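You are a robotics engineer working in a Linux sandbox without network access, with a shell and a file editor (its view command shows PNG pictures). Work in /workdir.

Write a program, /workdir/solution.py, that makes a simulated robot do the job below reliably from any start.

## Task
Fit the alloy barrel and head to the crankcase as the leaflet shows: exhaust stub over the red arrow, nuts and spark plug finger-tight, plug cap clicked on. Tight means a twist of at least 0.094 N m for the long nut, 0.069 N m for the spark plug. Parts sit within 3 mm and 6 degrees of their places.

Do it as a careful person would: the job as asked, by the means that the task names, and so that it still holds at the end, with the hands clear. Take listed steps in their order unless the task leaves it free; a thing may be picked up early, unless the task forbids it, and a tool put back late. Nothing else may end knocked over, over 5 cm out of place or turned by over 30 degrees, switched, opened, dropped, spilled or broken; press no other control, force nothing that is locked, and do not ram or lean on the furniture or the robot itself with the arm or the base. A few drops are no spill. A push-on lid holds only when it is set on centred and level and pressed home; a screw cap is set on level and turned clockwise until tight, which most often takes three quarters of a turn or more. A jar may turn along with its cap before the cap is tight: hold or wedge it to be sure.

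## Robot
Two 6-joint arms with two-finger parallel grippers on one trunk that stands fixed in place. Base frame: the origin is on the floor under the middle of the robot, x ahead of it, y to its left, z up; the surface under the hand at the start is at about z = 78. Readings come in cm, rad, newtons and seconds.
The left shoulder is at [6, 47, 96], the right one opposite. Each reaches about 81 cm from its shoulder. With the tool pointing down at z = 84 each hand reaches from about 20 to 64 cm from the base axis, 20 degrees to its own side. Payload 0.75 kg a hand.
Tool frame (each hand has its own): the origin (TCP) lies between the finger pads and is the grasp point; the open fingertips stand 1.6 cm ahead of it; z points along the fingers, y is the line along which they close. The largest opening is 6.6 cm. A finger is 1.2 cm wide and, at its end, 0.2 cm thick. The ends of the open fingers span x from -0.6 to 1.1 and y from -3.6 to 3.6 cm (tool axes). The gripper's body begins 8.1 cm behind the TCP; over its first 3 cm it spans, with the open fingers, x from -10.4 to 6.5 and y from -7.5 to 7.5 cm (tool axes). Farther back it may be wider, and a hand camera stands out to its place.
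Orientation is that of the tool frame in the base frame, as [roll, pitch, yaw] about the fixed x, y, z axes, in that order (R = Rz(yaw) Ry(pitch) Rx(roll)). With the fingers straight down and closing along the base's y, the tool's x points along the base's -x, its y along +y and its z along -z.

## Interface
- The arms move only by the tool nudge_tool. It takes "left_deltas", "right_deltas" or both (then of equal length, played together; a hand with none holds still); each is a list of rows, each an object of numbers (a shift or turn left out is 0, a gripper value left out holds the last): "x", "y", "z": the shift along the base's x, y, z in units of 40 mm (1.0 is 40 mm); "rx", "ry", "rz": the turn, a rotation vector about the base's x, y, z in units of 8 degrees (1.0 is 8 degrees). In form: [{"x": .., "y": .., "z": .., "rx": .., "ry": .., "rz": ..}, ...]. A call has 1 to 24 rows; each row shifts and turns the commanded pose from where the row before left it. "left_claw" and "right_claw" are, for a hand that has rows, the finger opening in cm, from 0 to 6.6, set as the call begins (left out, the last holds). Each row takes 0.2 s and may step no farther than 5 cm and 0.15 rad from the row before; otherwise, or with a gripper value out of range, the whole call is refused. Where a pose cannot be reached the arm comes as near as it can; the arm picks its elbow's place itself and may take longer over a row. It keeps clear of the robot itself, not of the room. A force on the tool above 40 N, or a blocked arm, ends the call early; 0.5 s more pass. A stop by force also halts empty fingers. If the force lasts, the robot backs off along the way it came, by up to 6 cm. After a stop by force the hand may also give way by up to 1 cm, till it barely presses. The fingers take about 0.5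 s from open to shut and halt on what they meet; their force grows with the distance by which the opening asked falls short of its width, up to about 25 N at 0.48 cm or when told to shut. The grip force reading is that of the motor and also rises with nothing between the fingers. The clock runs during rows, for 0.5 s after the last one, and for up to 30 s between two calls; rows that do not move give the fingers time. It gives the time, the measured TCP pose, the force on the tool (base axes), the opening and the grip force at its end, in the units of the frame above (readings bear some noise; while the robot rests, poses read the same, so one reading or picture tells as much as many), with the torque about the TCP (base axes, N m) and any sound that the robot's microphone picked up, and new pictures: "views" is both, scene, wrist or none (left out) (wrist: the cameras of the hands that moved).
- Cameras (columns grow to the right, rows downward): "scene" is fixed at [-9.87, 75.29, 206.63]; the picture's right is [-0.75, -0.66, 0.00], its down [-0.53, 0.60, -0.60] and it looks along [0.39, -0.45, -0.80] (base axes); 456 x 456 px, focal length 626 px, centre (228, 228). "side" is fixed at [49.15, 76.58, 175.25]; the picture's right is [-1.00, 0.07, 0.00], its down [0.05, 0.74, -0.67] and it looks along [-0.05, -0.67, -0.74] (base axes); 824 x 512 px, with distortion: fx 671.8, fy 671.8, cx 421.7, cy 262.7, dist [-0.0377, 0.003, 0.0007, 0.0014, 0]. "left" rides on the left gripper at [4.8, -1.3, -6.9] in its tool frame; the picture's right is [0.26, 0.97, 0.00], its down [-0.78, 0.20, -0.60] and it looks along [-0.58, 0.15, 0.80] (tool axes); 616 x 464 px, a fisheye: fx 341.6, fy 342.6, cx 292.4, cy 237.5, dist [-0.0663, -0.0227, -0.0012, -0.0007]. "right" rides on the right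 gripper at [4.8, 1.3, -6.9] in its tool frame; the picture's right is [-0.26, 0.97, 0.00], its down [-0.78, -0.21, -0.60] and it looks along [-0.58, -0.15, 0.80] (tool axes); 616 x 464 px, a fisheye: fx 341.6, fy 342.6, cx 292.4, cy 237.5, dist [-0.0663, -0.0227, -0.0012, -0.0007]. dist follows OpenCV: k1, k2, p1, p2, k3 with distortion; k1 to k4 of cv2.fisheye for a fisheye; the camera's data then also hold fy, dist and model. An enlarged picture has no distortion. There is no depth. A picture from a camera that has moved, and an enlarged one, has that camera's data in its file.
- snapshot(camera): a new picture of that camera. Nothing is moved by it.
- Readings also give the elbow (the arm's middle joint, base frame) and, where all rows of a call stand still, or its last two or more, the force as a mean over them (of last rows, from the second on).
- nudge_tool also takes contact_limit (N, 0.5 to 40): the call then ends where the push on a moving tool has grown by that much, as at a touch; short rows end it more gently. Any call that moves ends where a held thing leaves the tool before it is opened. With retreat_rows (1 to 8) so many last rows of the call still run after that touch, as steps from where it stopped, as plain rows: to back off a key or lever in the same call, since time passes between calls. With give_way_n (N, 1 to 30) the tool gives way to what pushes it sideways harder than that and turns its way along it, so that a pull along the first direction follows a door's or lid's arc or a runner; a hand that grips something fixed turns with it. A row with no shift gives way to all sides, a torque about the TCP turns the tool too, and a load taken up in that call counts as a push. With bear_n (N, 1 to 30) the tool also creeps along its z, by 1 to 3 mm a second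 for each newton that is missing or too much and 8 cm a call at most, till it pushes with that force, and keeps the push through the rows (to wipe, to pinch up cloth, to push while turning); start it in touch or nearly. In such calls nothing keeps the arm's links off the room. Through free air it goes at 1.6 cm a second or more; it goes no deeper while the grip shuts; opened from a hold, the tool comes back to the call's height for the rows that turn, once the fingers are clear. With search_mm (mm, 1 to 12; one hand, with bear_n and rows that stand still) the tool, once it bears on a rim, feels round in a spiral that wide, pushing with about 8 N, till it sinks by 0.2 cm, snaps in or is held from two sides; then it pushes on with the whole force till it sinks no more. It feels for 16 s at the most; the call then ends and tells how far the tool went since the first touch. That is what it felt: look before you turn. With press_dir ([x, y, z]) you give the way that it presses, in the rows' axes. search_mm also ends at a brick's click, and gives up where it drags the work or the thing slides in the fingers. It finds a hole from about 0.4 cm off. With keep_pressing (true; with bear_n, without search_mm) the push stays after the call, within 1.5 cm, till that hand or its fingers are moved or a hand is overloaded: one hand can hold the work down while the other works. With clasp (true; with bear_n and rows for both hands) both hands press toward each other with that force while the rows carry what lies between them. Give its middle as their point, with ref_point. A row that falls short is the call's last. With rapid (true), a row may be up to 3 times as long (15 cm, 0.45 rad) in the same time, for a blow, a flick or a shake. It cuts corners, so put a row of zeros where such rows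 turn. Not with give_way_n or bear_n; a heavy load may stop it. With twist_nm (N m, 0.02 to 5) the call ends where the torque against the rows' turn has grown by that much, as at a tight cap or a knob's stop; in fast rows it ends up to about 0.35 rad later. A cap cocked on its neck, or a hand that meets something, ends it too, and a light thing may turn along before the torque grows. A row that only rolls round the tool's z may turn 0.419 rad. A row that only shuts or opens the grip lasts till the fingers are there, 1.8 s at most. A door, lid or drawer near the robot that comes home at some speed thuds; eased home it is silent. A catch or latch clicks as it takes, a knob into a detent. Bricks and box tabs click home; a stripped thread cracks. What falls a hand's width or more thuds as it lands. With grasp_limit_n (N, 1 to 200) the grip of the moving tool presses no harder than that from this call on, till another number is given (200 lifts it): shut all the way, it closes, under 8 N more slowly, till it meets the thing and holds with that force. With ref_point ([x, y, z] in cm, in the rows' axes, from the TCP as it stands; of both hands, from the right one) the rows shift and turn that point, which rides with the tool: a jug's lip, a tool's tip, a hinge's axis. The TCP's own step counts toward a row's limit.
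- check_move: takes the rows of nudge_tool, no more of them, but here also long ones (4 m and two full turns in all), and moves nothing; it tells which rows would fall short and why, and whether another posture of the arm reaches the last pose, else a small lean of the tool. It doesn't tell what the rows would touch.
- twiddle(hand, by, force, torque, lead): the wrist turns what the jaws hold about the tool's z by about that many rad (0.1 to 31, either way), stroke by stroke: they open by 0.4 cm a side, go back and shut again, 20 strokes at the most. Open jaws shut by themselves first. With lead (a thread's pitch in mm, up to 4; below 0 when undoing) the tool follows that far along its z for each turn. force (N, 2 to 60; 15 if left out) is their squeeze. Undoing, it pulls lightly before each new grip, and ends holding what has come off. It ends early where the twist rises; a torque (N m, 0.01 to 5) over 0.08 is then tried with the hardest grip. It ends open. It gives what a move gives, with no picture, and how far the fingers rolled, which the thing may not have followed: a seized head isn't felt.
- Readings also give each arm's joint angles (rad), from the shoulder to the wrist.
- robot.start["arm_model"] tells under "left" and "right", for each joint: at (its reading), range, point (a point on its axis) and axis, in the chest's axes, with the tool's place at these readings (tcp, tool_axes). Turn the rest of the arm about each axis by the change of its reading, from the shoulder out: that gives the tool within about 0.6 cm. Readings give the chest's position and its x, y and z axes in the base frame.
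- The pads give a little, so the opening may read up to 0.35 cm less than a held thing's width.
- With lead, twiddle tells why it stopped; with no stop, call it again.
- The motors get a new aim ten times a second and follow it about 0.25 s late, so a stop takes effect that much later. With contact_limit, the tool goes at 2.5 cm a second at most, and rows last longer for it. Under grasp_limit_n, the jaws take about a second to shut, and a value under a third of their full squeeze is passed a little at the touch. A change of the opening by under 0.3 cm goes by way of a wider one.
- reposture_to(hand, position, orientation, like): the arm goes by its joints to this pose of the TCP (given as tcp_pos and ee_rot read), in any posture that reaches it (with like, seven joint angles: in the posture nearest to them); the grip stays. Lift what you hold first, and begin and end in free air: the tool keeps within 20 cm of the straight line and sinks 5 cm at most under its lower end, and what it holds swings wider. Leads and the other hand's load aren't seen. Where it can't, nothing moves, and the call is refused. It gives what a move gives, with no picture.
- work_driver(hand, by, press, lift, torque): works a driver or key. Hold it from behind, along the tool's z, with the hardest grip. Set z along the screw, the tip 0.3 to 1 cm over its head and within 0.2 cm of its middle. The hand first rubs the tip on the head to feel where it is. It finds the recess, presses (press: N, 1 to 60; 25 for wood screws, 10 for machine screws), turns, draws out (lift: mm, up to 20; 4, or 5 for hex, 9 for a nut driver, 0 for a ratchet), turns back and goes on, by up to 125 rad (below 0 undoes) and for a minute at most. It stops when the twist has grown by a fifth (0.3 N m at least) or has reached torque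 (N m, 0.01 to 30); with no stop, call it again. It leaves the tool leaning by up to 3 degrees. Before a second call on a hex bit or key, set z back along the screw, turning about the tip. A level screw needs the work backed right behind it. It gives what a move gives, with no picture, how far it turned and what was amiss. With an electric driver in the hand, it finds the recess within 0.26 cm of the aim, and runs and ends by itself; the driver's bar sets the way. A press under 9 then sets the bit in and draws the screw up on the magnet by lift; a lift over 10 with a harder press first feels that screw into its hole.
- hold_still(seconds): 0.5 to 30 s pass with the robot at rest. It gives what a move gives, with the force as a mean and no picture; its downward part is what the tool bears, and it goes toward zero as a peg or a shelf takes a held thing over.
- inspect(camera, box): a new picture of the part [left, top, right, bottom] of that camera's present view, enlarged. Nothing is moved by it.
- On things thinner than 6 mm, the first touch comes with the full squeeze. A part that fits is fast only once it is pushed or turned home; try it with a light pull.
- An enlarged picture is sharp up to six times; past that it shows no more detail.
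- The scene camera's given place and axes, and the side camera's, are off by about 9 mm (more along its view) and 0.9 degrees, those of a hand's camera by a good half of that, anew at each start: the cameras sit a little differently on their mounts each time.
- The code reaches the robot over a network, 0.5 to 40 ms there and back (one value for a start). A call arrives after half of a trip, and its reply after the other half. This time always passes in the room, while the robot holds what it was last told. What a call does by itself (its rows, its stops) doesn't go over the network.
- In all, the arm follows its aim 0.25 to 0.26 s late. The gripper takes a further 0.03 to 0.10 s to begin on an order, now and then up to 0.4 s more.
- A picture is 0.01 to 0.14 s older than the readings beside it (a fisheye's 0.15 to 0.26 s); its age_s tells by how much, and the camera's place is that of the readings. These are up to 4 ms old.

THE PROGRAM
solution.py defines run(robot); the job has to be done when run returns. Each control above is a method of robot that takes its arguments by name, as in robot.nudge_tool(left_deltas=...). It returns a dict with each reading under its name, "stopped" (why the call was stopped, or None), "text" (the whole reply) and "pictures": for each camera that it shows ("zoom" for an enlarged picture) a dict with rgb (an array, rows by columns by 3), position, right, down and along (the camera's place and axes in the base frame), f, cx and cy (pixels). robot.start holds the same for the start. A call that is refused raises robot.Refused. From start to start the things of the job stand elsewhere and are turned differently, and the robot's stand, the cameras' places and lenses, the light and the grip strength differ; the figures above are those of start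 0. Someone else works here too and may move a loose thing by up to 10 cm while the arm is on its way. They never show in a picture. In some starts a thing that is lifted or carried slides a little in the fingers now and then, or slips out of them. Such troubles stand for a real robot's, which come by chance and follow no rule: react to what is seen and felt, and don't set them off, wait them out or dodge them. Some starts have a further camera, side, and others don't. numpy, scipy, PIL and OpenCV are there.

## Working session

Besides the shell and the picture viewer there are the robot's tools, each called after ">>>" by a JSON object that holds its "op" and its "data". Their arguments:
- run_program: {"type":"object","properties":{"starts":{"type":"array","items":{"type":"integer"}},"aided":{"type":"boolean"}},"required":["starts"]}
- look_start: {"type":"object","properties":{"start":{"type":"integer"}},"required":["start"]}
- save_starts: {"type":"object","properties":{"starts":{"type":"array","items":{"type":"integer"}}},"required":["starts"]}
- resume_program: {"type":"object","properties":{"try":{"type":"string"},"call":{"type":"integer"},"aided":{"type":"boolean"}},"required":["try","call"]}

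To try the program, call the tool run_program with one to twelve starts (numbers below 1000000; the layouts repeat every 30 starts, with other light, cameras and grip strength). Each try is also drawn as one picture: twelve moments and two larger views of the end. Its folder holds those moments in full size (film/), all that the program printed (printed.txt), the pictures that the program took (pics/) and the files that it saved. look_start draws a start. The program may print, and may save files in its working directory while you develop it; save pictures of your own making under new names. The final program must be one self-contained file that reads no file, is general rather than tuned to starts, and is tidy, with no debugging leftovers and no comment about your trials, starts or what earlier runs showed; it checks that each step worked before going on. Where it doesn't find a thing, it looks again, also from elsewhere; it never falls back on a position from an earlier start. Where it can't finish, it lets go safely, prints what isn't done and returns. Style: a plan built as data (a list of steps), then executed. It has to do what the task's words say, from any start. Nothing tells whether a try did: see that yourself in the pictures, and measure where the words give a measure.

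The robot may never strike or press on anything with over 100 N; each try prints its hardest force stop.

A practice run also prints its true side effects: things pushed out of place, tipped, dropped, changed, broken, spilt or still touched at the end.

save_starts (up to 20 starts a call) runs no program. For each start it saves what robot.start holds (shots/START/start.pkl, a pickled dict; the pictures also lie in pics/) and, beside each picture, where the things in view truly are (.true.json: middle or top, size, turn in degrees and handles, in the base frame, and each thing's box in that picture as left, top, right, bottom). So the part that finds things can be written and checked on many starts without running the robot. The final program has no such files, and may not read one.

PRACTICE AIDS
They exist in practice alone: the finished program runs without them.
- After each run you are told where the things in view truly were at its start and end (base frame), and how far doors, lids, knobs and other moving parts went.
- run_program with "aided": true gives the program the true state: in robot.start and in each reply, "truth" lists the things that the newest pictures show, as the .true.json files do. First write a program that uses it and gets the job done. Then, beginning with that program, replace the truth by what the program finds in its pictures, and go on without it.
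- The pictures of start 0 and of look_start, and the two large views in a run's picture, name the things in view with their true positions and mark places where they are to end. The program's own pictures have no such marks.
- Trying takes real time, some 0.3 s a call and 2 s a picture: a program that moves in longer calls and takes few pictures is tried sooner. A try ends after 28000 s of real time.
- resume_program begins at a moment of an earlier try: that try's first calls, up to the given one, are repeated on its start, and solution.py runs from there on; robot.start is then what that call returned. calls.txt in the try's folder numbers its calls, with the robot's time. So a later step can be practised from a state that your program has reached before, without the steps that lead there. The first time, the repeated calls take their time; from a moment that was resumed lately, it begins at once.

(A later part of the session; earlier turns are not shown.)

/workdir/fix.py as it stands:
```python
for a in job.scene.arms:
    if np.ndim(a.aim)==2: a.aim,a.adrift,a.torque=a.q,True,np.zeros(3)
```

```bash
cd /workdir && cat src/j_hands.py
```

```text
# ---------------------------------------------------------------- handling

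CLEAR = 2.5             # how far the fingers, or a load, rise above what they leave
SWING = 0.025           # rad that the crankcase turns per cm drawn, for each cm of lever
NEAR = 47.3             # from the right shoulder: as far as the hand can work upright on the engine


def strain(q):
    """How awkward a posture is: stretched out, near the wrist's straight line, or much twisted."""
    return (2 * max(0, 0.85 - q[2]) + 2 * max(0, 0.6 - q[4]) + 0.3 * abs(q[3]) + 0.05 * abs(q[5])
            + 2 * max(0, abs(q[5]) - 2.5))


def rise_over(kind, pose, tool):
    """How far the tool must rise from a grasp to be clear of the thing."""
    top = apply(pose, kind.skin)[:, 2].max()
    return top - apply(tool, EZ * TIP)[2] + CLEAR


def foot_gaps(poses, points):
    """The distances of points from the crankcase's foot, for each of its poses."""
    local = np.array([apply(inv(pose), points)[:, :2] for pose in poses])
    return norm(np.maximum(np.abs(local) - FOOT_HALF, 0), axis=2)


def towed(pose, stud, goals):
    """The poses, a centimetre apart, through which the crankcase goes when drawn toward these goals."""
    poses = [pose]
    for goal in goals:
        while norm(goal[:2] - pose[:2, 3]) > 0.6 and len(poses) < 60:
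            step, pivot = unit((goal - pose[:3, 3]) * [1, 1, 0]), apply(pose, stud)
            pose = shift(step) @ spun(pose, SWING * np.cross(pivot - pose[:3, 3], step)[2], pivot)
            poses.append(pose)
    return poses


class Hands:
    """Picks things up, puts them down, and draws the crankcase along."""

    def __init__(self, scene, sight):
        self.scene, self.sight = scene, sight
        self.right = scene.arms[0]
        self.lane = []          # the poses through which the crankcase is still to go

    # -- planning

    def grasps(self, arm, thing, pose, use=TO_CARRY, also=()):
        """The pinches by which an arm can take a thing at a pose, the best first."""
        scene, kind = self.scene, thing.kind
        things = (scene.standing() if thing is scene.engine else scene.standing(thing)) + list(also)
        loose = [other for other in things if other not in (scene.board, thing)]
        numbers = np.flatnonzero(kind.pinches.use == use if use == TO_DRAG else kind.pinches.use >= use)
        tools = pose @ kind.pinches.pose[numbers]
        wrists = tools[:, :3, 3] - HAND_LENGTH * tools[:, :3, 2] - arm.shoulder
        slants = np.abs(tools[:, 2, 1])
        costs = kind.pinches.cost[numbers] + 2 * (tools[:, 2, 2] + slants)
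        for miss in thing.misses:
            costs += 1.5 * (np.abs(tools[:, :3, 1] @ miss[:3, 1]) + tools[:, :3, 2] @ miss[:3, 2] > 1.93)
        likely = (tools[:, 2, 2] < -0.5) & (slants < 0.52) & (norm(wrists, axis=1) < 61.5)
        order = np.argsort(np.where(likely, costs, np.inf), kind="stable")[:likely.sum()]
        for batch in np.split(order, range(40, len(order), 40)):
            ranked = []
            for k in batch[scene.might_fit(arm, tools[batch], kind.pinches.opening[numbers[batch]], things)]:
                pinch, q = kind.holds[numbers[k]], arm.solve(tools[k])
                if q is not None:
                    tight = max(0, 1.2 - scene.clearance(arm, q, pinch.opening, None, loose))
                    ranked.append((costs[k] + strain(q) + 2 * tight + kind.weight * max(0, 0.95 - q[2]), k, pinch))
            for _, k, pinch in sorted(ranked):
                if scene.reach(arm, tools[k], rise_over(kind, pose, tools[k]), pinch.opening, things) is not None:
                    yield pinch

    def gettable(self, thing, pose=None, also=()):
        pose = thing.pose if pose is None else pose
        return any(next(self.grasps(arm, thing, pose, also=also), None) for arm in self.scene.arms)

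    def finished(self):
        """The engine as it will stand in the end."""
        return Thing(ENGINE, self.lane[-1] if self.lane else self.scene.engine.pose)

    def spots(self, arm, thing):
        """Free places where an arm could leave a thing for the right hand, the best first."""
        scene, kind = self.scene, thing.kind
        local = level_grid((-12, -63), (12.1, 24), 1.0, 0.0).reshape(-1, 3)
        inside = (BOARD_HALF - np.abs(local[:, :2])).min(axis=1)
        local[inside < 0, 2] = TABLE - BOARD_TOP
        local = local[((inside > kind.foot + 0.5) | (inside < -min(kind.radius, 5) - 1.5))
                      & (FIXTURES.gap(local) > kind.foot + 0.7)]
        if kind in GASKETS:
            local = np.r_[local, at_height(GASKET_RESTS, RISER_HEIGHT)]
        points = apply(scene.board.pose, local)
        reach, from_left = (norm((points - other.shoulder)[:, :2], axis=1) for other in scene.arms)
        room = foot_gaps([scene.engine.pose] + self.lane, points).min(axis=0)
        for other in scene.standing(thing, scene.board, scene.engine):
            outline = apply(other.pose, other.kind.skin)[:, :2]
            room = np.minimum(room, cKDTree(outline).query(points[:, :2])[0])
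        room += local[:, 2].clip(0) - min(kind.radius, 6)
        costs = (0.03 * norm(points - thing.middle(), axis=1) + 0.3 * np.maximum(0, 5 - room)
                 + 0.1 * np.maximum(0, -6 - local[:, 0]) + 0.1 * np.maximum(0, reach - 52)
                 + 0.3 * np.maximum(0, 15 - norm((points - self.finished().middle())[:, :2], axis=1)))
        if arm is self.right:
            free = (room > 1.5) & (reach > 30) & (reach < 66)
            costs += 0.2 * np.maximum(0, 82 - from_left)
        else:
            free = (room > 1.5) & (from_left < 75) & (reach < 72)
            costs += 0.3 * np.maximum(0, np.maximum(reach, from_left) - 64)
        costs += kind.weight * (0.03 * local[:, 1] + 0.1 * np.maximum(0, reach - 38))
        return points[free][np.argsort(costs[free])]

    def placing(self, arm, thing, grip, opening, spots, rest, use=None):
        """A pose at one of these spots in which an arm can put a thing down, and from which the right
        hand can take it for a use, if one is named; None if there is no such pose."""
        scene, things = self.scene, self.scene.standing(thing)
        for spot in spots if (rest @ inv(grip))[2, 2] < -0.55 else ():
            yaws = np.arange(0, 360, 15) * DEG if tilt_of(rest) < 1 or use is None else (
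                self.right.bearing(spot) + np.arange(-130, -40, 20) * DEG)
            poses = [flat(*spot, yaw) @ rest for yaw in yaws]
            ranked = [(strain(q), k) for k, q in enumerate(arm.solve(pose @ inv(grip)) for pose in poses)
                      if q is not None]
            for pose in [poses[k] for _, k in sorted(ranked)[:6]]:
                tool = shift(0, 0, 1.2 if thing.kind in GASKETS else 0.6) @ pose @ inv(grip)
                if (scene.reach(arm, tool, rise_over(thing.kind, pose, tool), opening, things) is not None
                        and (use is None or next(self.grasps(self.right, thing, pose, use, [self.finished()]), None))):
                    return pose
        return None

    def setting(self, arm, thing, choice):
        """A pinch among these, and a pose at which the thing can be put down with it: upright if
        that can be done, else lying with its top toward the right shoulder. Raised spots come first."""
        spots, rests = self.spots(arm, thing), thing.kind.rests
        aims = [(rests[0], TO_MOUNT), (rests[0], TO_STAND)] + [(rest, TO_STAND) for rest in rests[1:]]
        batches = spots[spots[:, 2] > BOARD_TOP + 0.5], spots[:8:2], spots[8:50:3], spots[50:250:8]
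        for aim, batch, pinch in itertools.product(aims, batches, choice):
            pose = self.placing(arm, thing, pinch.grip, pinch.opening, batch, *aim)
            if pose is not None:
                return pinch, pose
        return None, None

    # -- doing

    @staticmethod
    def missed(thing, how):
        """A setback after which a thing has to be looked for anew."""
        thing.lose()
        return Setback(how)

    def approach(self, arm, thing, pinch):
        """Lowers the fingers round a thing, after a look from just above it; gives the pose aimed at."""
        planned = thing.pose
        rise = rise_over(thing.kind, planned, planned @ pinch.pose)
        arm.jaws(pinch.opening)
        self.scene.go(arm, arm.solve(shift(0, 0, rise) @ planned @ pinch.pose))
        if not self.sight.measure(arm, thing):
            raise self.missed(thing, f"the {thing.kind.name} is not where it was")
        grasp = thing.pose @ pinch.pose
        if max(np.divide(apart(planned, thing.pose), (0.8, 0.3))) > 1 and self.scene.reach(
                arm, grasp, rise, pinch.opening, self.scene.standing(thing)) is None:
            raise Setback(f"the {thing.kind.name} has to be taken in another way")
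        thing.misses.append(grasp)
        rise = rise_over(thing.kind, thing.pose, grasp)
        if apart(planned, thing.pose)[1] > 0.5:
            self.scene.go(arm, arm.solve(shift(0, 0, rise) @ grasp))
        arm.poise(shift(0, 0, rise - CLEAR + 0.5) @ grasp, 0.12, EZ * TIP)
        if arm.sink(grasp[2, 3] - pinch.deeper, 5.0 if pinch.deeper else 7.0) > 0.45 + pinch.deeper:
            arm.lift(rise)
            raise Setback(f"the fingers do not get down round the {thing.kind.name}")
        if pinch.use == TO_MOUNT and not pinch.deeper:
            arm.settle(grasp, 0.08, EZ * TIP, tries=6)
        return grasp

    def pick(self, arm, thing, pinch):
        grasp = self.approach(arm, thing, pinch)
        grip = inv(arm.tool()) @ grasp @ pinch.grip
        arm.jaws(0)
        if not -0.45 < arm.opening - pinch.width < 0.55:
            arm.jaws(pinch.opening)
            arm.lift(rise_over(thing.kind, thing.pose, grasp))
            raise self.missed(thing, f"the fingers missed the {thing.kind.name}")
        centring = (inv(arm.tool()) @ grasp @ shift(EZ * TIP))[1, 3]
        arm.held, arm.grip, arm.pinch = thing, shift(0, -centring, 0) @ grip, pinch
        thing.rest_on(None)
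        thing.misses.clear()
        self.sight.calibration.marks.clear()

    def take(self, arm, thing, pinch):
        self.pick(arm, thing, pinch)
        arm.hoist(CLEAR + 1.5 + 0.5 * thing.kind.weight)
        self.scene.back_off(arm)
        self.check_grip(arm)

    def has_lost(self, arm):
        """Notes, and tells, whether the load has left the fingers."""
        thing = arm.held
        if arm.opening < max(0.4, 0.5 * arm.pinch.width) and thing is not self.scene.engine:
            thing.pose, arm.held = arm.tool() @ arm.grip, None
            thing.lose()
        return arm.held is None

    def check_grip(self, arm):
        """Makes sure that the load is still in the fingers, and sees how it sits there."""
        name = arm.held.kind.name
        if self.has_lost(arm):
            raise Setback(f"the {name} slipped out of the fingers")
        return self.sight.measure_grip(arm)

    def let_go(self, arm, opening):
        arm.held.pose, arm.held = arm.tool() @ arm.grip, None
        arm.jaws(opening)

    def release(self, arm):
        """Opens the fingers and draws them off upward."""
        above = shift(0, 0, rise_over(arm.held.kind, arm.tool() @ arm.grip, arm.tool())) @ arm.tool()
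        self.let_go(arm, arm.pinch.opening)
        arm.straight(above, 5.0)

    def place_for(self, arm):
        """A pose near the right arm in which the load can be put down; if need be, just as it hangs."""
        thing = arm.held
        _, pose = self.setting(arm, thing, [arm.pinch._replace(grip=arm.grip)])
        if pose is None:
            hanging = turn(EY * 160 * DEG) @ arm.grip
            points = apply(hanging, thing.kind.skin)
            rest = shift(*-points[:, :2].mean(axis=0), -points[:, 2].min()) @ hanging
            pose = self.placing(arm, thing, arm.grip, arm.pinch.opening, self.spots(arm, thing)[::5], rest)
        if pose is None:
            raise Setback(f"there is no place to put the {thing.kind.name} down")
        return pose

    def put_down(self, arm):
        """Sets the load down at a free place, which is chosen anew if the load slides on the way."""
        thing = arm.held
        for _ in range(3):
            pose, grip = self.place_for(arm), arm.grip
            self.scene.go(arm, arm.solve(shift(0, 0, CLEAR + 0.5) @ pose @ inv(grip), 0.05))
            self.check_grip(arm)
            if max(np.divide(apart(grip, arm.grip), (1.0, 0.12))) < 1:
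                break
        tool = pose @ inv(arm.grip)
        arm.poise(shift(0, 0, 1) @ tool, 0.3, tries=4)
        arm.sink(tool[2, 3] - 0.15, 5.0)
        self.release(arm)
        thing.pose = pose
        if not self.sight.measure(arm, thing):
            thing.lose()

    def free_hands(self):
        for arm in self.scene.arms:
            if arm.held:
                self.put_down(arm)

    def drags(self, thing):
        """Arms, pinches and shifts by which a gasket can be drawn to where a hand can take it."""
        scene, start = self.scene, thing.middle()
        obstacles = cKDTree(np.concatenate([scene.pegs()] + [
            apply(other.pose, other.kind.skin) for other in scene.standing(thing, scene.board)])[:, :2])
        for arm in scene.nearest_arms(start):
            choice = list(itertools.islice(self.grasps(arm, thing, thing.pose, TO_DRAG), 8))
            for spot in sorted(self.spots(arm, thing), key=lambda spot: norm(spot - start))[:200:2] if choice else ():
                gaps = obstacles.query(np.linspace(start, spot, 15)[:, :2])[0]
                heading = unit((spot - start) * [1, 1, 0])
                if (spot[2] < start[2] and gaps.min() > min(gaps[0] - 0.2, thing.kind.foot)
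                        and self.gettable(thing, flat(*spot, yaw_of(thing.pose)))):
                    way = shift(heading * (norm(spot - start) + 2.5))
                    for pinch in choice:
                        path = arm.line(thing.pose @ pinch.pose, way @ thing.pose @ pinch.pose)
                        if path and all(scene.clearance(arm, q, 0.2, None, scene.standing(thing)) > 0 for q in path):
                            yield arm, pinch, way

    def drag(self, thing, arm, pinch, way):
        """Draws a gasket along, with the fingertips bearing lightly on the board inside it."""
        self.approach(arm, thing, pinch)
        lead = arm.lead()
        arm.lift(-0.7, 3.0)
        arm.straight(way @ arm.tool(), 3.0)
        arm.ease(lead)
        arm.lift(CLEAR + 2)
        thing.pose = way @ thing.pose
        thing.lose()

    def shift_over(self, thing):
        """Takes a thing with either hand, and puts it down within the right arm's reach. Where that
        cannot be done, it moves something that crowds the thing, or the place that both hands reach."""
        scene = self.scene
        drag = None if self.gettable(thing) else next(self.drags(thing), None)
        if drag:
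            return self.drag(thing, *drag)
        crowded = scene.board.pose[:3, 3] * [0.95, 0, 1] if self.gettable(thing) else thing.middle()
        others = [other for other in scene.standing(scene.board, scene.engine, thing)
                  if other.carrier is None and norm(other.middle() - crowded) < 13 + other.kind.radius]
        for mover in [thing] + sorted(others, key=lambda other: norm(other.middle() - crowded)):
            for use, arm in itertools.product((TO_STAND, TO_CARRY), scene.nearest_arms(mover.middle())):
                unlike = {}
                for pinch in itertools.islice(self.grasps(arm, mover, mover.pose, use), 150):
                    unlike.setdefault(tuple((pinch.grip[:3, 2] * 8).round()), pinch)
                pinch, _ = self.setting(arm, mover, list(unlike.values()))
                if pinch:
                    self.take(arm, mover, pinch)
                    return self.put_down(arm)
        raise self.missed(thing, f"neither hand can get at the {thing.kind.name}")

    def fetch(self, thing, usable):
        """Gets a thing into the right hand with a usable grip, moving it about first if need be."""
        for _ in range(10):
            if self.right.held is thing and usable(self.right.grip, self.right.pinch):
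                return
            self.free_hands()
            self.sight.find([thing])
            if thing.kind is BARREL:
                self.sight.find_stub(thing)
            pinch = next((pinch for pinch in self.grasps(self.right, thing, thing.pose, TO_MOUNT)
                          if usable(pinch.grip, pinch)), None)
            if pinch:
                self.take(self.right, thing, pinch)
            else:
                self.shift_over(thing)
        raise Setback(f"the {thing.kind.name} will not sit well in the fingers")

    # -- the crankcase, which is too heavy to lift

    def leading_stud(self, goal):
        """The stud, in the crankcase's frame, that best faces both a goal and the right arm."""
        back = inv(self.scene.engine.pose)
        heading = unit(apply(back, [goal, self.right.shoulder])[:, :2]).sum(axis=0)
        return np.r_[STUDS[np.argmax(STUDS @ heading)], DECK]

    def within_reach(self):
        return norm((self.scene.engine.middle() - self.right.shoulder)[:2]) < NEAR

    def lanes(self):
        """Ways that bring the crankcase near the right arm, past the board's pegs, with their costs."""
        scene, start = self.scene, self.scene.engine.pose
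        here = scene.on_board(start[:3, 3])
        if self.within_reach():
            yield 4 * max(0, 7 - scene.inside_board(start[:3, 3])), [start]
        for local in level_grid((-7.5, -25.5), (6.1, 0), 1.5, 0.0).reshape(-1, 3):
            goal = apply(scene.board.pose, local)
            if not 36 < norm((goal - self.right.shoulder)[:2]) < NEAR - 1.2 or norm(local - here) < 1.5:
                continue
            for bend in (0, 0.6):
                goals = [apply(scene.board.pose, here + bend * (local - here) * [0.3, 1, 0]), goal]
                poses = towed(start, self.leading_stud(np.mean(goals, axis=0)), goals)
                gaps = foot_gaps(poses, scene.pegs())
                tight = np.maximum(0, np.minimum(gaps[0], 2.5) - gaps.min(axis=0)).max()
                yield len(poses) + 20 * tight + 4 * max(0, 9.5 - scene.inside_board(goal)), poses

    def plan_lane(self):
        """Chooses the crankcase's way; gives the things that it would sweep along or shut in."""
        scene, engine = self.scene, self.scene.engine
        start, parts, options = engine.pose, scene.standing(scene.board, engine), []
        stuck = [thing for thing in parts if not self.gettable(thing)]
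        for cost, poses in self.lanes():
            gaps = [foot_gaps(poses, apply(thing.pose, thing.kind.skin)).min(axis=1) for thing in parts]
            swept = [thing for thing, gap in zip(parts, gaps)
                     if gap.min() < min(gap[0] - 0.3, 1.5 + 0.25 * thing.kind.height) or gap[-1] <= 0]
            options.append((cost + sum(30 if thing in stuck else 6 for thing in swept), poses, swept))
        best = (np.inf, [], [])
        for cost, poses, swept in sorted(options, key=lambda option: option[0])[:60]:
            if cost < best[0]:
                engine.pose = poses[-1]
                cost += 60 * sum(not self.gettable(thing) for thing in stuck)
                best = min(best, (cost, poses, swept), key=lambda option: option[0])
        engine.pose, self.lane = start, best[1]
        if not self.lane:
            raise Setback("the board has no place within the right arm's reach")
        return [thing for thing in parts if thing not in stuck
                and (thing in best[2] or not self.gettable(thing, also=[self.finished()]))]

    def tow(self):
        """Draws the crankcase by a stud, one stroke along its lane."""
        scene, arm, engine = self.scene, self.right, self.scene.engine
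        for length in (9, 5, 3):
            poses = self.lane[:length + 1]
            stud = self.leading_stud(poses[-1][:3, 3])
            track = np.array([apply(pose, stud) - apply(poses[0], stud) for pose in poses[1:]])
            for pinch in self.grasps(arm, engine, engine.pose):
                path = [arm.solve(shift(way) @ engine.pose @ pinch.pose) for way in track]
                if norm(pinch.pose[:2, 3] - stud[:2]) < 2 and all(
                        q is not None and scene.clearance(arm, q, things=scene.standing(engine)) > 0.5 for q in path):
                    return self.stroke(pinch, stud, track, yaw_of(poses[-1] @ inv(poses[0])))
        raise Setback("no stud of the crankcase can be reached")

    def stroke(self, pinch, stud, track, swing):
        """Draws a stud along a track, and sees where that has left the crankcase."""
        arm, engine = self.right, self.scene.engine
        self.pick(arm, engine, pinch)
        lead, start = arm.lead(), arm.tool()
        try:
            for way in track:
                gone = (arm.tool() - start)[:3, 3]
                arm.straight(shift(*(way - gone)[:2], 0) @ arm.tool(), 3.0)
            arm.ease(lead)
        finally:
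            self.release(arm)
            pivot = apply(engine.pose, stud)
            level = flat(*pivot, yaw_of(engine.pose) + swing) @ shift(-stud)
            poses = [spun(level, angle * DEG, pivot) for angle in sorted(range(-42, 43, 7), key=abs)]
            if not self.sight.relocate(arm, engine, poses, False, 1.5):
                engine.lose()

    def draw_near(self):
        """Brings the crankcase to where the right hand can work on it from straight above."""
        self.free_hands()
        for _ in range(24):
            self.sight.find([self.scene.engine] + [part for part in self.scene.parts if part.last is not None])
            in_the_way = self.plan_lane()
            if in_the_way:
                self.shift_over(max(in_the_way, key=lambda thing: thing.kind.size))
            elif len(self.lane) > 1:
                self.tow()
            else:
                self.lane = []
                return
        raise Setback("the crankcase does not come within reach")
```

```bash
cd /workdir && cat exp/dev.py exp/r1.py; cat tools/fakeall.sh; cat tools/fake.py
```

```text
import pickle,os,time,glob,traceback
np.set_printoptions(suppress=True,linewidth=200,precision=2)
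class Proxy:
    def __init__(s,r): s.r=r;s.n=0;s.start=r.start;s.Refused=r.Refused;s.truth=r.start.get('truth',[]);s.t=r.start['t']
    def __getattr__(s,k):
        def f(**a):
            if time.time()-T0>LIMIT+300: raise RuntimeError('time')
            s.n+=1
            try: o=getattr(s.r,k)(**a)
            except s.Refused as e: log('  REFUSED',k,e);raise
            s.t=o.get('t',s.t)
            if o.get('truth') and k=='inspect': s.truth=o['truth']
            tx=[l for l in o['text'].split('\n') if l and not l.startswith(('left_','right_','t:','chest','truth'))] if k not in('inspect','snapshot') else []
            if (o.get('stopped') and 'torque grew' not in o['stopped']) or k not in('nudge_tool','inspect','snapshot','reposture_to') or any('joints allow' not in l and 'stopped' not in l for l in tx): log(' ',k,{x:y for x,y in a.items() if 'deltas' not in x},'|'.join(l for l in tx if 'joints allow' not in l)[:600])
            return o
        return f
LOGF=open('log.txt','w')
def log(*a): print(f'[{P.n} {P.t:.0f}s]',*a,file=LOGF,flush=True)
def pp(kind,T): return f'{apply(T,kind.middle)} y{yaw_of(T)/DEG:.1f} t{tilt_of(T)/DEG:.1f}'
def tru(kind,T):
    c=[t for t in P.truth if t['name']==kind.name]
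    if not c: return ''
    t=min(c,key=lambda t:norm(t['centre']-apply(T,kind.middle)));return f"| true {t['centre']} y{t.get('yaw')} t{t.get('tilt')} z{t.get('foot_top_z')}"
def keep(view,items,tag,**more):
    img=view.rgb.copy()
    for sh,po in items:
        for p in view.outline(sh,po)[1]: cv2.circle(img,tuple(np.round(p*16).astype(int)),16,(255,0,255),-1,cv2.LINE_AA,4)
    cv2.putText(img,f'{P.n} {tag}',(5,22),0,.7,(255,255,0),2);cv2.imwrite(f'o_{P.n:04d}.jpg',img[...,::-1])
    pickle.dump((dict(n=P.n,jpg=cv2.imencode('.jpg',view.rgb,[cv2.IMWRITE_JPEG_QUALITY,97,cv2.IMWRITE_JPEG_SAMPLING_FACTOR,cv2.IMWRITE_JPEG_SAMPLING_FACTOR_444])[1],f=view.f,cx=view.centre[0]+.5,cy=view.centre[1]+.5,pose=view.pose,tag=tag,fit=[po for _,po in items],truth=P.truth,**more)),VIEWS);VIEWS.flush()
VIEWS=open('views.pkl','wb');LAST={}
def patch(cls,name):
    old=getattr(cls,name)
    def deco(f): setattr(cls,name,lambda *a,**k:f(old,*a,**k))
    return deco
_refit=refit
def refit(*a,**k):
    LAST['kind']=a[1];LAST['screens']=a[5];LAST['fit']=_refit(*a,**k);return LAST['fit']
@patch(Sight,'refit')
def _(old,s,arm,thing,poses,*a,**k):
    v,f=old(s,arm,thing,poses,*a,**k)
    if v is None: log('   refit',thing.kind.name,'out of view');return v,f
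    g=LAST['fit'];held=arm.held is thing;K=thing.kind;R=arm.tool()[:3,:3] if held else np.eye(3)
    keep(v,[(LAST['kind'].shape,g.pose)],f'{K.name} {merit(g):.2f}',kind=K.name,tool=arm.tool(),w=arm.opening,held=held,start=poses[0])
    log('   grip' if held else '   refit',arm.side[0],K.name,f'm{merit(g):.2f} n{g.count}','' if f else 'BAD','d',(apply(g.pose,K.middle)-apply(poses[0],K.middle))@R,(turn_of(g.pose@inv(poses[0]))@R/DEG).round(1),pp(K,g.pose),tru(K,g.pose),f'w{arm.opening}' if held else '')
    return v,f
@patch(Sight,'convinces')
def _(old,s,arm,v,K,g):
    r=old(s,arm,v,K,g);keep(v,[(K.shape,g.pose)],f'? {K.name} {merit(g):.2f} {r}',kind=K.name,tool=arm.tool(),w=arm.opening,wood=s.woods[arm]);log('   examine',arm.side[0],K.name,f'm{merit(g):.2f} n{g.count}',r,pp(K,g.pose),tru(K,g.pose));return r
@patch(Sight,'identify')
def _(old,s,arm,v,missing,*a):
    keep(v,[],'sweep',tool=arm.tool(),w=arm.opening,wood=s.woods[arm],board=s.scene.board.pose);log('  sweep',arm.side[0],v.on_level(v.size/2,79.2)[0],[t.kind.name for t in missing]);return old(s,arm,v,missing,*a)
@patch(Hands,'approach')
def _(old,s,arm,thing,pinch):
    ck();log(' PICK',arm.side,thing.kind.name,pp(thing.kind,thing.pose),f'lean {180-tilt_of(thing.pose@pinch.pose)/DEG:.0f} use {pinch.use} cost {pinch.cost:.1f}');return old(s,arm,thing,pinch)
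@patch(Hands,'release')
def _(old,s,arm,*a):
    log(' RELEASE',arm.held.kind.name,pp(arm.held.kind,arm.tool()@arm.grip),'w',arm.opening,'F',arm.force);return old(s,arm,*a)
@patch(Arm,'settle')
def _(old,s,pose,within=.06,point=(0,0,0),*a,**k):
    n=P.n;r=old(s,pose,within,point,*a,**k);log('   settle',r,P.n-n,apply(s.tool(),point)-apply(pose,point),(turn_of(s.tool()@inv(pose))/DEG).round(1));return r
@patch(Arm,'sink')
def _(old,s,*a,**k):
    T=s.tool();r=old(s,*a,**k);log('   sink left',round(r,2),'moved',(s.tool()-T)[:3,3],(turn_of(s.tool()@inv(T))/DEG).round(1),'F',s.force);return r
@patch(Job,'insert')
def _(old,s,seat,*a):
    ck();log(' INSERT',seat.kind.name);return old(s,seat,*a)
@patch(Sight,'sight_fingers')
def _(old,s,arm):
    r=old(s,arm);log('   fingers',arm.side,r,arm.errors[9:12],arm.errors[12:]/DEG);return r
@patch(Arm,'roll')
def _(old,s,by,*a,**k):
    q=s.q[5];m=s.torque[2];r=old(s,by,*a,**k)
    if by>0 or r: log(f'   roll {q:.2f}>{s.q[5]:.2f}','STOP' if r else '','lag',round(s.lead()[5]*1000),'Mz',f'{m}/{s.torque[2]}','w',s.opening,'tip',round(apply(inv(LAST['job'].scene.engine.pose)@s.tool(),EZ*TIP)[2],2))
    return r
@patch(Arm,'anchor')
def _(old,s):
    q,was=s.q,s.adrift;old(s)
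    if was and (s.adrift or np.abs(s.q-q).max()>.012): log('   anchor',s.side,s.adrift,((s.q-q)*1000).round())
@patch(Sight,'find_stub')
def _(old,s,b):
    y=yaw_of(b.pose);old(s,b);log('   stub',round(wrap(yaw_of(b.pose)-y)/DEG),pp(BARREL,b.pose),tru(BARREL,b.pose))
@patch(Sight,'find_board')
def _(old,s):
    old(s);t=[t for t in P.truth if 'board' in t['name']];log('   BOARD',s.scene.board.pose[:2,3],round(yaw_of(s.scene.board.pose)/DEG,1),t and (t[0]['centre'],t[0]['yaw']+90))
def _ids(): return {**{k.name:k for k in PARTS+[CRANKCASE,WORKPLACE]},'robot':P,**{f'seat{i}':s[2] for i,s in reversed(list(enumerate(PLAN))) if len(s)>2}}
def ck():
    I={id(v):k for k,v in _ids().items()}
    class Pk(pickle.Pickler):
        def persistent_id(s,o): return I.get(id(o)) or ('cls:'+o.__name__ if isinstance(o,type) and globals().get(o.__name__) is o else None)
    with open(f'ck_{P.n:04d}.pkl','wb') as f: Pk(f).dump((LAST['job'],LAST['step'],P.n))
def begin(robot):
    global P
    P=Proxy(robot)
    if robot.start['t']>0:
        I=_ids()
        class Un(pickle.Unpickler):
            def persistent_load(s,k): return globals()[k[4:]] if k.startswith('cls:') else I[k]
        job,step,P.n=Un(open(open('/workdir/resume.txt').read().strip(),'rb')).load()
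        if os.path.exists('/workdir/fix.py'): exec(open('/workdir/fix.py').read(),globals(),dict(job=job))
        for a in job.scene.arms:
            q=a.q
            if 'left_tcp_pos' in robot.start: a.take(robot.start);log('resumed',a.side,(a.q-q)*1000)
    else: job,step=Job(P),0
    for a in job.scene.arms: a.lens={**a.lens,'rgb':a.lens['rgb'][:,:,:0]}
    LAST.update(job=job,step=step);return job,step
def end(): log('cpu',round(time.process_time()))
_print=print
def print(*a,**k):
    if not k: log('!!',*a)
    _print(*a,**k)
@patch(Job,'recover')
def _(old,s):
    ck();log(' RECOVER');return old(s)
def steps(job,first,last,recover=False):
    for i in range(first,last):
        LAST['step']=i;ck();log('STEP',i,PLAN[i][0],'cpu',round(time.process_time()))
        if recover and i==first: job.attempt('recover',Job.recover)
        if not job.attempt(*PLAN[i]): _print('FAILED',i,PLAN[i][0]);return False
        if i==0: log([(a.errors[:6]/DEG).round(1) for a in job.scene.arms],pp(WORKPLACE,job.scene.board.pose))
        if time.time()-T0>LIMIT: _print('TIME',i);return False
    LAST['step']=last;ck();_print('DONE');return True
T0=time.time();LIMIT=6000
ATTEMPTS=7
def run(robot):
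    job,step=begin(robot)
    try: steps(job,step,len(PLAN))
    except Exception: log(traceback.format_exc());_print(traceback.format_exc()[-600:])
    end()
cd /workdir; export OMP_NUM_THREADS=1 OPENBLAS_NUM_THREADS=1
(python3 tools/fake.py $(seq 0 2 28) > /tmp/f0.txt 2>&1 & python3 tools/fake.py $(seq 1 2 29) > /tmp/f1.txt 2>&1; wait); cat /tmp/f0.txt /tmp/f1.txt | sort -n | sed -E 's/calls [0-9]+ t [0-9]+ //' | cut -c1-700
exec(open('/workdir/tools/env.py').read())
sys.path.insert(0,'/workdir/tools');from lay import things
from scipy.spatial.transform import Rotation as Rot
class Fake:
    def __init__(s,n):
        s.start=pickle.load(open(f'/workdir/shots/{n}/start.pkl','rb'));s.r={k:v for k,v in s.start.items() if k not in('pictures',)};s.r['stopped']=None;s.n=0;s.t=0
    Refused=KeyError
    def reposture_to(s,**k): raise KeyError
    def nudge_tool(s,**k):
        h='left' if 'left_deltas' in k else 'right';a=s.arms[h];T=a.__dict__.setdefault('T',link_poses(a.q)[-1]);s.n+=1
        for row in k[h+'_deltas']:
            d=np.array([row[x] for x in ROW_KEYS])*ROW_UNITS;assert norm(d[:3])<5 and norm(d[3:])<.15,d;T=moved(T,d);s.t+=.2
        a.T=T;q=joints_for(T);s.t+=.5
        s.r[h+'_joint angles']=np.insert(q*np.where(np.equal(JOINT_AXES,2),-a.outward,1),2,0);s.r[h+'_tcp_pos']=T[:3,3]+a.shoulder;s.r[h+'_ee_rot']=Rot.from_matrix(T[:3,:3]).as_euler('xyz')
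        if h+'_claw' in k: s.r[h+'_gripper_width']=k[h+'_claw'] or s.w
        return dict(s.r)
PLAY[:]=0
def truepose(t,kind,B=None):
    c=np.array(t['centre']);yaw=t['yaw']*DEG;tilt=t.get('tilt') or 0
    if tilt>70: return flat(*c[:2],78 if c[2]<79.4 else 79.2,yaw+np.pi/2)@kind.rests[1]
    P=flat(*c[:2],t['foot_top_z'][0],yaw)
    if kind is BARREL: P=P@shift(0,.65,0)
    if tilt: m=apply(P,kind.middle);m[2]=c[2];P=shift(m)@turn(EY*tilt*DEG)@turn(EZ*yaw)@shift(-kind.middle)
    return P
def make(n,verbose=True):
    robot=Fake(n);job=Job(robot);robot.arms={a.side:a for a in job.scene.arms};sc=job.scene
    for t in things(n):
        if 'board' in t['name']: sc.board.pose=flat(*t['centre'][:2],BOARD_TOP,(t['yaw']+90)*DEG)
        th=next((x for x in [sc.engine]+sc.parts if x.kind.name==t['name'] and x.pose is None),None)
        if th: th.pose=truepose(t,th.kind)
    for a in sc.arms: a.follow([np.r_[a.q[0],sc.home(a)[1:5],a.q[5]]])
    sc.surveyed=True
    return robot,job
Sight.measure=Sight.measure_grip=lambda *a,**k:True
Sight.relocate=lambda s,arm,th,poses,*a:setattr(th,"pose",flat(*poses[0][:2,3],79.2,yaw_of(poses[0]))) or True
Sight.refit=lambda *a,**k:(None,None)
Arm.heard=lambda s,x:s.held is not None or s.reply is not None
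Sight.find_board=Sight.find_stub=Job.locate=Sight.find_arrow=Sight.sight_mark=lambda *a,**k:None
Job.look_at_seat=lambda s,seat:setattr(s.part_for(seat),'pose',s.base_of(seat).pose@seat.pose)
_roll=Arm.roll
def roll(s,a,*b,**k):
    _roll(s,a*(.1 if a>0 else 1),.1,1);return a>0
Arm.roll=roll
LOG=[]
_pick,_rel=Hands.pick,Hands.release
def pick(s,arm,thing,pinch):
    arm.robot.w=pinch.width;T=thing.pose@pinch.pose;LOG.append(f'{arm.side[0].upper()}:{thing.kind.name.split()[-1][:6]}({thing.middle()[0]:.0f},{thing.middle()[1]:.0f})L{180-tilt_of(T)/DEG:.0f}');_pick(s,arm,thing,pinch)
def rel(s,arm):
    th=arm.held;_rel(s,arm);m=th.middle();LOG[-1]+='!' if m[2]>89.5 and th.kind is not CRANKCASE else f'>({m[0]:.0f},{m[1]:.0f})'+('_' if tilt_of(th.pose)>1 else '')+('^' if th.kind in GASKETS and m[2]>79.8 else 'FLAT' if th.kind in GASKETS else '')
Hands.pick,Hands.release=pick,rel
if __name__=='__main__':
  for n in map(int,sys.argv[1:]):
    robot,job=make(n);LOG.clear();t0=time.time()
    try:
        for name,f,*a in PLAN[2:]: f(job,*a)
        res='ok'
    except Setback as e:
        res=f'FAIL {name}: {e}'
        if 'free way' in res:
            import traceback;L=[f for f,_ in traceback.walk_tb(e.__traceback__)][-1].f_locals;a=L['arm']
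            for q in (a.q,L['goal']): res+=f"\n  {a.tool(q)[:3,3]} q{q} "+str([(t.kind.name,round(c,2)) for t in job.scene.standing() for c in [job.scene.clearance(a,q,load=L['load'],things=[t])] if c<2.5])
    print(n,res,f'cpu {time.time()-t0:.0f} calls {robot.n} t {robot.t:.0f}',' '.join(LOG) if res!='ok' or len(sys.argv)<4 else (len(LOG),[l for l in LOG if 'gasket' in l and '!' not in l]),flush=True)
```

```bash
cd /workdir && cat src/i_sight.py
```

```text
# ---------------------------------------------------------------- looking

SWEEP = 17.0            # radius of the patch of table that one picture searches
LIKELY = np.array([50.0, 0, BOARD_TOP])     # the middle of where the arms can work


class Sight:
    """Finds things with the hands' cameras, and measures where they are."""

    def __init__(self, scene):
        self.scene = scene
        self.calibration = Calibration(scene.arms)
        self.woods = {}                                 # arm -> the board's tint in its camera
        self.postures = {arm: [arm.q] for arm in scene.arms}    # those calibrated so far

    def screens(self, eye, point, radius, *but):
        """The shapes and poses of what may stand between an eye and a ball round a point."""
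        placed = [(thing.kind, thing.pose) for thing in self.scene.standing(self.scene.board, *but)]
        placed += [(arm.held.kind, arm.tool() @ arm.grip) for arm in self.scene.arms
                   if arm.held and arm.held not in but]
        sight = np.linspace(eye, point, 25)
        screens = [(kind.shape, pose) for kind, pose in placed
                   if norm(sight - apply(pose, kind.middle), axis=1).min() < kind.size + radius]
        if self.scene.board.pose is not None:
            screens.append((WORKPLACE.shape, shift(0, 0, -0.3) @ self.scene.board.pose))
        return screens

    def viewpoints(self, arm, point, near, far, count=12, roll=1.0):
        """Some free postures from which an arm's camera looks down on a point, past the fingers."""
        gaze, found = unit([-0.34, 0.12 * arm.outward, 0.94]), []
        for *angles, distance in self.scene.chance.uniform([-0.4, -roll, -0.5, near],
                                                           [1.2, roll, 0.5, far], (2500, 4)):
            pose = arm.leaning(point, *angles)
            if pose[2, :3] @ gaze < -0.66:
                q = arm.solve(pose @ shift(-arm.eye()[:3, 3] - gaze * distance))
                if (q is not None and abs(q[3]) < 1.2 and q[4] > 0.5 and arm.tool(q)[2, 3] > BOARD_TOP + 11
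                        and self.scene.clearance(arm, q) > 3):
                    found.append(q)
                    if len(found) == count:
                        break
        return found

    def in_view(self, arm, q, points, *but):
        """Which of the points a posture would show in one picture."""
        tool, middle = arm.tool(q), points.mean(axis=0)
        eye = (tool @ arm.eye())[:3, 3]
        shown = norm(np.cross(points - middle, unit(middle - eye)), axis=1) < SWEEP
        for shape, pose in self.screens(eye, middle, SWEEP, *but) + [(fingers(arm.opening), tool)]:
            shown &= ~shape.hides(apply(inv(pose), points), apply(inv(pose), eye), grow=0.2)
        return shown

    def face(self, arm, points, near, far, *but):
        """Takes a camera to where it sees most of these points; tells which they are."""
        postures = self.viewpoints(arm, points.mean(axis=0), near, far)
        if not postures:
            return np.zeros(len(points), bool)
        self.scene.go(arm, max(postures, key=lambda q: self.in_view(arm, q, points, *but).mean()
                               - 0.04 * norm(q - arm.q)))
        return self.in_view(arm, arm.q, points, *but)

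    # -- finding

    def ground(self):
        """Points all over where things may be."""
        if self.scene.board.pose is None:
            return level_grid((30, -45), (72, 45), 3, BOARD_TOP).reshape(-1, 3)
        points = level_grid((-17, -69), (23, 47), 3, 0.3).reshape(-1, 3)
        return apply(self.scene.board.pose, points[WORKPLACE.shape.gap(points + EZ * 2) > 0.4])

    def search(self, wanted, arm=None, slop=0.0, rounds=3):
        """Looks the table over, from where they were last and from new sides, till all are found."""
        for round_number in range(rounds):
            if round_number and self.scene.surveyed:
                self.search_engine([thing for thing in wanted if thing.pose is None and thing.last is not None])
            unseen = self.ground()
            for _ in range(16):
                missing = [thing for thing in wanted if thing.pose is None]
                if not missing or len(unseen) == 0:
                    break
                focus = LIKELY - 40 * EY if missing[0].last is None else missing[0].last
                patches = norm(unseen - unseen[:, None], axis=2) < SWEEP - 2
                patch = np.flatnonzero(patches[np.argmax(patches @ np.exp(-norm(unseen - focus, axis=1) / 30))])
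                looker = arm or self.scene.nearest_arms(unseen[patch].mean(axis=0))[0]
                shown = self.face(looker, unseen[patch], 34, 46)
                view = looker.look(unseen[patch].mean(axis=0), SWEEP + 2) if shown.any() else None
                if view:
                    self.identify(looker, view, missing, slop, round_number > 0)
                unseen = np.delete(unseen, patch[shown] if shown.mean() > 0.2 else patch, axis=0)

    def search_engine(self, missing):
        """Looks for things that have fallen on top of the engine."""
        arm, engine = self.scene.arms[0], self.scene.engine
        for thing in missing if engine.pose is not None else ():
            top = apply(engine.pose, at_height(ring(5, 8), STUD_TOP))
            view = arm.look(top, 7) if self.face(arm, top, 26, 36, engine).any() else None
            if view and thing.kind.radius < 2:
                self.identify(arm, view, [thing], 0.0, True, top[0, 2] - 1.5)
            elif view:
                self.examine(arm, [thing], thing.kind, top.mean(axis=0) + thing.kind.middle, 0.0, True, True)

    def find(self, wanted, arm=None, slop=0.0):
        self.search(wanted, arm, slop)
        for thing in wanted:
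            if thing.pose is None:
                raise Setback(f"the {thing.kind.name} is nowhere to be seen")

    def unexplained(self, arm, view, colour):
        """The pixels of a colour that lie over the free part of the table and on no known thing like it."""
        wood, board = self.woods[arm], self.scene.board.pose
        mask = coloured(view, wood, colour)
        known = view.screens + [(thing.kind.shape, thing.pose) for thing in self.scene.standing(self.scene.board)
                                if colour in ("metal", thing.kind.colour)]
        solids = [apply(pose, solid) for shape, pose in known for solid in shape.solids]
        if board is not None:
            solids += [apply(board, solid) for solid in FIXTURES.solids if solid[:, 2].max() > 2]
            mask &= covered(view, [apply(board, at_height(rectangle(21.5, 60, centre=(2.5, -11)), 0))])
            if colour == "metal":
                mask &= (covered(view, [apply(board, at_height(rectangle(*BOARD_HALF - 0.7), 0))])
                         | (tints(view)[..., 2] > wood[2] - 0.25))
        return mask & (cv2.dilate(covered(view, solids).astype(np.uint8), np.ones((13, 13))) == 0)

    def identify(self, arm, view, missing, slop, thorough, level=BOARD_TOP):
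        """Looks at each patch of a picture that might be a missing thing, and goes nearer when in doubt."""
        doubtful = []
        for kind in sorted({thing.kind for thing in missing}, key=lambda kind: -kind.size):
            for point in blobs(view, self.unexplained(arm, view, kind.colour), kind, level)[:6]:
                fit = self.examine(arm, missing, kind, point, slop, thorough, False)
                if fit and merit(fit) > (0.3 if thorough else 0.45):
                    doubtful.append((-merit(fit), kind, apply(fit.pose, min(1, 2 / kind.height) * kind.middle)))
        for _, kind, point in sorted(doubtful, key=lambda entry: entry[0]):
            if self.unaccounted(missing, kind, point + EZ, point):
                looker = arm if slop else self.scene.nearest_arms(point)[0]
                self.face(looker, point + at_height(ring(kind.radius, 8), 0.3), 22 + kind.size, 36 + kind.size)
                self.examine(looker, missing, kind, point, slop, True, True)

    def unaccounted(self, missing, kind, eye, point):
        """A missing thing of a kind, unless a known one lies on the line of sight to a point."""
        known = [other.middle() for other in self.scene.standing() if other.kind is kind]
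        if any(norm(np.cross(point - middle, unit(point - eye))) < 1.2 for middle in known):
            return None
        return next((thing for thing in missing if thing.kind is kind and thing.pose is None), None)

    def examine(self, arm, missing, kind, point, slop, thorough, near):
        """Notes a missing thing's pose if an enlarged picture of a point shows it; else gives the best fit."""
        thing = self.unaccounted(missing, kind, (arm.tool() @ arm.eye())[:3, 3], point)
        view = thing and arm.look(point + EZ * 6 * (kind is CRANKCASE), 1.2 * kind.size + 1)
        if view is None:
            return None
        fit, leans = self.best_fit(view, thing, point, slop, thorough)
        rival = {BARREL: HEAD, HEAD: BARREL}.get(kind)
        if rival and merit(self.best_fit(view, Thing(rival), point, slop, False)[0]) > merit(fit):
            return None
        if not self.convinces(arm, view, kind, fit) or leans and not near:
            return fit
        thing.pose = fit.pose if slop else self.scene.settled(kind, fit.pose)
        return None

    def best_fit(self, view, thing, point, slop, thorough):
        """The best fit of a thing near a point, however it rests; tells also whether it leans."""
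        kind, levels = thing.kind, self.scene.levels(thing.kind, point)
        screens = self.screens(view.pose[:3, 3], point, kind.size, thing)
        fit = recognise(view, kind, point, levels, slop, screens)
        if merit(fit) < 0.85 and (thorough or not slop and abs(self.scene.inside_board(point)) < kind.size + 1):
            leaning = recognise(view, kind, point, levels, slop, screens, leaning=True)
            if worth(leaning) > worth(fit) + 0.12:
                return leaning, True
        return fit, False

    def convinces(self, arm, view, kind, fit):
        """Whether most of a fitted thing is in view, lies on edges, has its colour and has room there."""
        whole = len(kind.shape.outline(apply(inv(fit.pose), view.pose[:3, 3]))[0])
        patch = covered(view, [apply(fit.pose, solid) for solid in kind.shape.solids])
        sunk = self.scene.board.pose is not None and kind.radius < 2 and WORKPLACE.shape.gap(
            self.scene.on_board(apply(fit.pose, [kind.middle])))[0] < 0.25
        return (merit(fit) > kind.fair and fit.count > 0.5 * whole and not sunk
                and coloured(view, self.woods[arm], kind.colour)[patch].mean() > 0.15)

    def find_arrow(self, arm):
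        """Turns the crankcase's pose, which looks alike after half a turn, so that -y is the arrow's side."""
        engine = self.scene.engine
        for side in (-1, 1) * 3:
            patch = apply(engine.pose, at_height(ring(0.3, 8, (0, 5.35 * side)), PLATE_TOP + 0.25))
            view = arm.look(patch, 3) if self.face(arm, patch, 28, 42).all() else None
            for colour, arrow_side in (("red", side), ("blue", -side)) if view else ():
                if from_above(view, coloured(view, self.woods[arm], colour), patch[None]).mean() > 0.7:
                    engine.pose = engine.pose @ turn(EZ * np.pi * (arrow_side > 0))
                    return
        raise Setback("the red arrow is not to be seen")

    def find_stub(self, barrel):
        """Turns the barrel's pose to the one of its four sides that has the stub, or alone may have it."""
        sides = [turn(EZ * quarters * np.pi / 2) for quarters in range(4)]
        for attempt in range(10):
            arm = self.scene.nearest_arms(barrel.middle())[attempt // 4 % 2]
            self.face(arm, apply(barrel.pose @ sides[attempt % len(sides)] @ shift(-0.4 * EY), STUB.edges[:, :3]), 26, 40)
            view, fit = self.refit(arm, barrel, [barrel.pose], doubt(barrel.pose, 0.3, 1), 1.0)
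            if fit:
                screens = self.screens(view.pose[:3, 3], barrel.middle(), BARREL.size, barrel)
                signs = [stub_sign(view, fit.pose @ side, screens) for side in sides]
                sides = [side for side, sign in zip(sides, signs) if sign == max(signs)]
            if len(sides) == 1:
                barrel.pose = barrel.pose @ sides[0]
                return
        barrel.lose()
        raise Setback("the exhaust stub is not to be seen")

    # -- measuring

    def refit(self, arm, thing, poses, prior, reach, riders=None, **manner):
        """Takes a picture of where a thing should be; gives it, and the fit if that is good. The
        crankcase is fitted with these riders, or else with all that is on it."""
        if riders is None:
            riders = self.scene.mounted() if thing is self.scene.engine else []
        kind = self.scene.assembly(thing, riders) if riders else thing.kind
        view = arm.look(apply(poses[0], kind.skin), reach + 0.3)
        if view is None:
            return None, None
        screens = self.screens(view.pose[:3, 3], apply(poses[0], kind.middle), kind.size, thing, *riders)
        fit = refit(view, kind, poses, prior, reach, screens, **manner)
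        return view, fit if merit(fit) > kind.fair - 0.08 and fit.count > 35 else None

    def relocate(self, arm, thing, poses, settled, reach):
        """Finds a standing thing anew near one of some poses; tells whether it could."""
        kind = thing.kind
        view, fit = self.refit(arm, thing, poses, resting_doubt(kind, poses[0], 0.1, settled), reach,
                               leaning=not settled)
        if view and kind not in (CRANKCASE, BARREL) and thing.carrier is None and not (fit and merit(fit) > 0.78):
            other, _ = self.best_fit(view, thing, thing.middle(), 0.0, True)
            if self.convinces(arm, view, kind, other) and not (fit and worth(fit) > worth(other) - 0.1):
                fit = other
        if fit:
            thing.pose = self.scene.settled(kind, fit.pose)
        return fit is not None

    def measure(self, arm, thing, reach=1.0):
        """Tells whether a thing is still about in its place, and notes where exactly."""
        pose = thing.pose
        twists = [0, 10, -10, 25, -25] if thing.kind.period or tilt_of(pose) > 0.3 else [0]
        return self.relocate(arm, thing, [spun(pose, twist * DEG, thing.middle()) for twist in twists],
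                             self.scene.settled(thing.kind, pose) is not pose, reach)

    def follow_engine(self, arm):
        """Looks from farther off where the engine stands now."""
        engine = self.scene.engine
        for reach in (1.0, 5.0, 11.0, 11.0):
            self.face(arm, apply(engine.pose, CRANKCASE.skin), 30 + reach, 40 + reach, engine, *self.scene.mounted())
            if self.measure(arm, engine, reach):
                return
        if self.scene.mounted():
            raise Setback("the engine is not to be seen")
        engine.lose()

    def measure_grip(self, arm):
        """Finds how a thing sits in the fingers; tells whether it could."""
        pinch = shift(0.2, 0, TIP - 0.2)
        slips = itertools.product((0, 10, -10, 22, -22, 38, -38), (0, 13, -13, 28, -28))
        poses = [arm.tool() @ pinch @ turn(EY * pitch * DEG) @ inv(pinch) @ arm.grip @ turn(EZ * twist * DEG)
                 for pitch, twist in sorted(slips, key=lambda slip: norm(slip, 1))[:23]]
        prior = doubt(LYING @ arm.grip, 0.4, 5, 8, 0.15, apply(inv(arm.grip), pinch[:3, 3]))
        _, fit = self.refit(arm, arm.held, poses, prior, 0.8, level=False)
        if fit:
            arm.grip = inv(arm.tool()) @ fit.pose
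        return fit is not None

    # -- calibrating

    def sight_fingers(self, arm):
        """Learns how the camera sits on the hand from how it sees the fingers."""
        for opening in (2.0, 6.0):
            arm.jaws(opening)
            view, shape, fits = arm.look(apply(arm.tool(), [0.4, 0, 1]), 4.5), fingers(arm.opening), []
            view.pose, view.screens = arm.eye(), []
            for depth in (-1, -0.5, 0, 0.5, 1):
                pose, _ = slide_onto(view, shape, shift(depth * view.pose[:3, 2]), 1.6, 0.06)
                fit = fit_shape([view], shape, pose, doubt(pose, 0.5, 0.6), 0.2)
                fits.append(fit_shape([view], shape, fit.pose, doubt(pose, 0.5, 0.6), 0.06))
            if max(map(merit, fits)) < 0.68:
                return False
            self.calibration.note(arm, view, max(fits, key=merit))
            self.calibration.solve()
        return True

    def sight_mark(self, arm, thing):
        """Learns from how a thing looks from a posture unlike the earlier ones; tells whether it was seen."""
        done, calibration = self.postures[arm], self.calibration
        postures = self.viewpoints(arm, apply(thing.pose, 0.6 * thing.kind.middle), 26, 45, 40, roll=2.9)
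        if not postures:
            return False
        self.scene.go(arm, max(postures, key=lambda q: norm((q - done) * [3, 3, 3, 1.5, 1.5, 1], axis=1).min()))
        reach = 5.0 if len(done) < 5 or not calibration.has_seen(arm, thing) else 1.5
        poses = [thing.pose @ pose_of(self.scene.chance.normal(0, [0.4] * 3 + [2 * DEG] * 3) * min(k, 1))
                 for k in range(6)]
        view, fit = self.refit(arm, thing, poses, doubt(thing.pose, 2, 5), reach, level=False)
        if fit and merit(fit) > thing.kind.fair and fit.count > 80:
            done.append(arm.q)
            calibration.note(arm, view, fit, thing)
            calibration.solve()
        return fit is not None

    def overview(self, arm):
        """A wide picture of an arm's half of the table."""
        middle = LIKELY + [-3, 13 * arm.outward - 4, 0]
        self.face(arm, middle + at_height(ring(12, 12), 0), 44, 52)
        view = arm.look(middle, 32)
        if view is None:
            raise Setback("the table is out of view")
        self.woods[arm] = wood_tint(view)
        return view

    def calibrate(self):
        """Learns the errors of both arms' readings, and finds the board."""
        scene = self.scene
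        gaskets = [thing for thing in scene.parts if thing.kind in GASKETS]
        right, left = scene.arms
        for arm, marks, shared in ((left, gaskets, []), (right, [scene.engine], gaskets[:1])):
            arm.jaws(FULL_OPENING)
            self.identify(arm, self.overview(arm), [mark for mark in marks if mark.pose is None], 3.0, False)
            self.find(marks, arm, slop=3.0)
            fingers_seen = self.sight_fingers(arm)
            for number in range(24):
                count = len(self.postures[arm])
                if count > 10 and fingers_seen:
                    break
                choice = marks + shared * (count > 5)
                mark = choice[number % len(choice)]
                if not self.sight_mark(arm, mark) and not self.sight_mark(arm, mark) and mark in marks:
                    mark.lose()
                    self.calibration.marks.pop(mark, None)
                    self.find([mark], arm, slop=3.0)
                fingers_seen = fingers_seen or self.sight_fingers(arm)
            else:
                raise Setback(f"the {arm.side} arm's errors could not be learnt")
        self.find_board()

    def find_board(self):
        """Finds the board; if it has slid since it was last found, so have the parts on it."""
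        scene, before = self.scene, self.scene.board.pose
        views = [self.overview(arm) for arm in scene.arms]
        pose = board_in(views, [self.woods[arm] for arm in scene.arms])
        if pose is None or before is not None and apart(before, pose)[0] > 8:
            raise Setback("the parts board is not to be seen")
        if before is not None and max(np.divide(apart(before, pose), (0.6, 0.02))) > 1:
            for part in scene.standing(scene.board, scene.engine):
                if scene.inside_board(part.middle()) > 0:
                    part.pose = pose @ inv(before) @ part.pose
        scene.board.pose = pose
```

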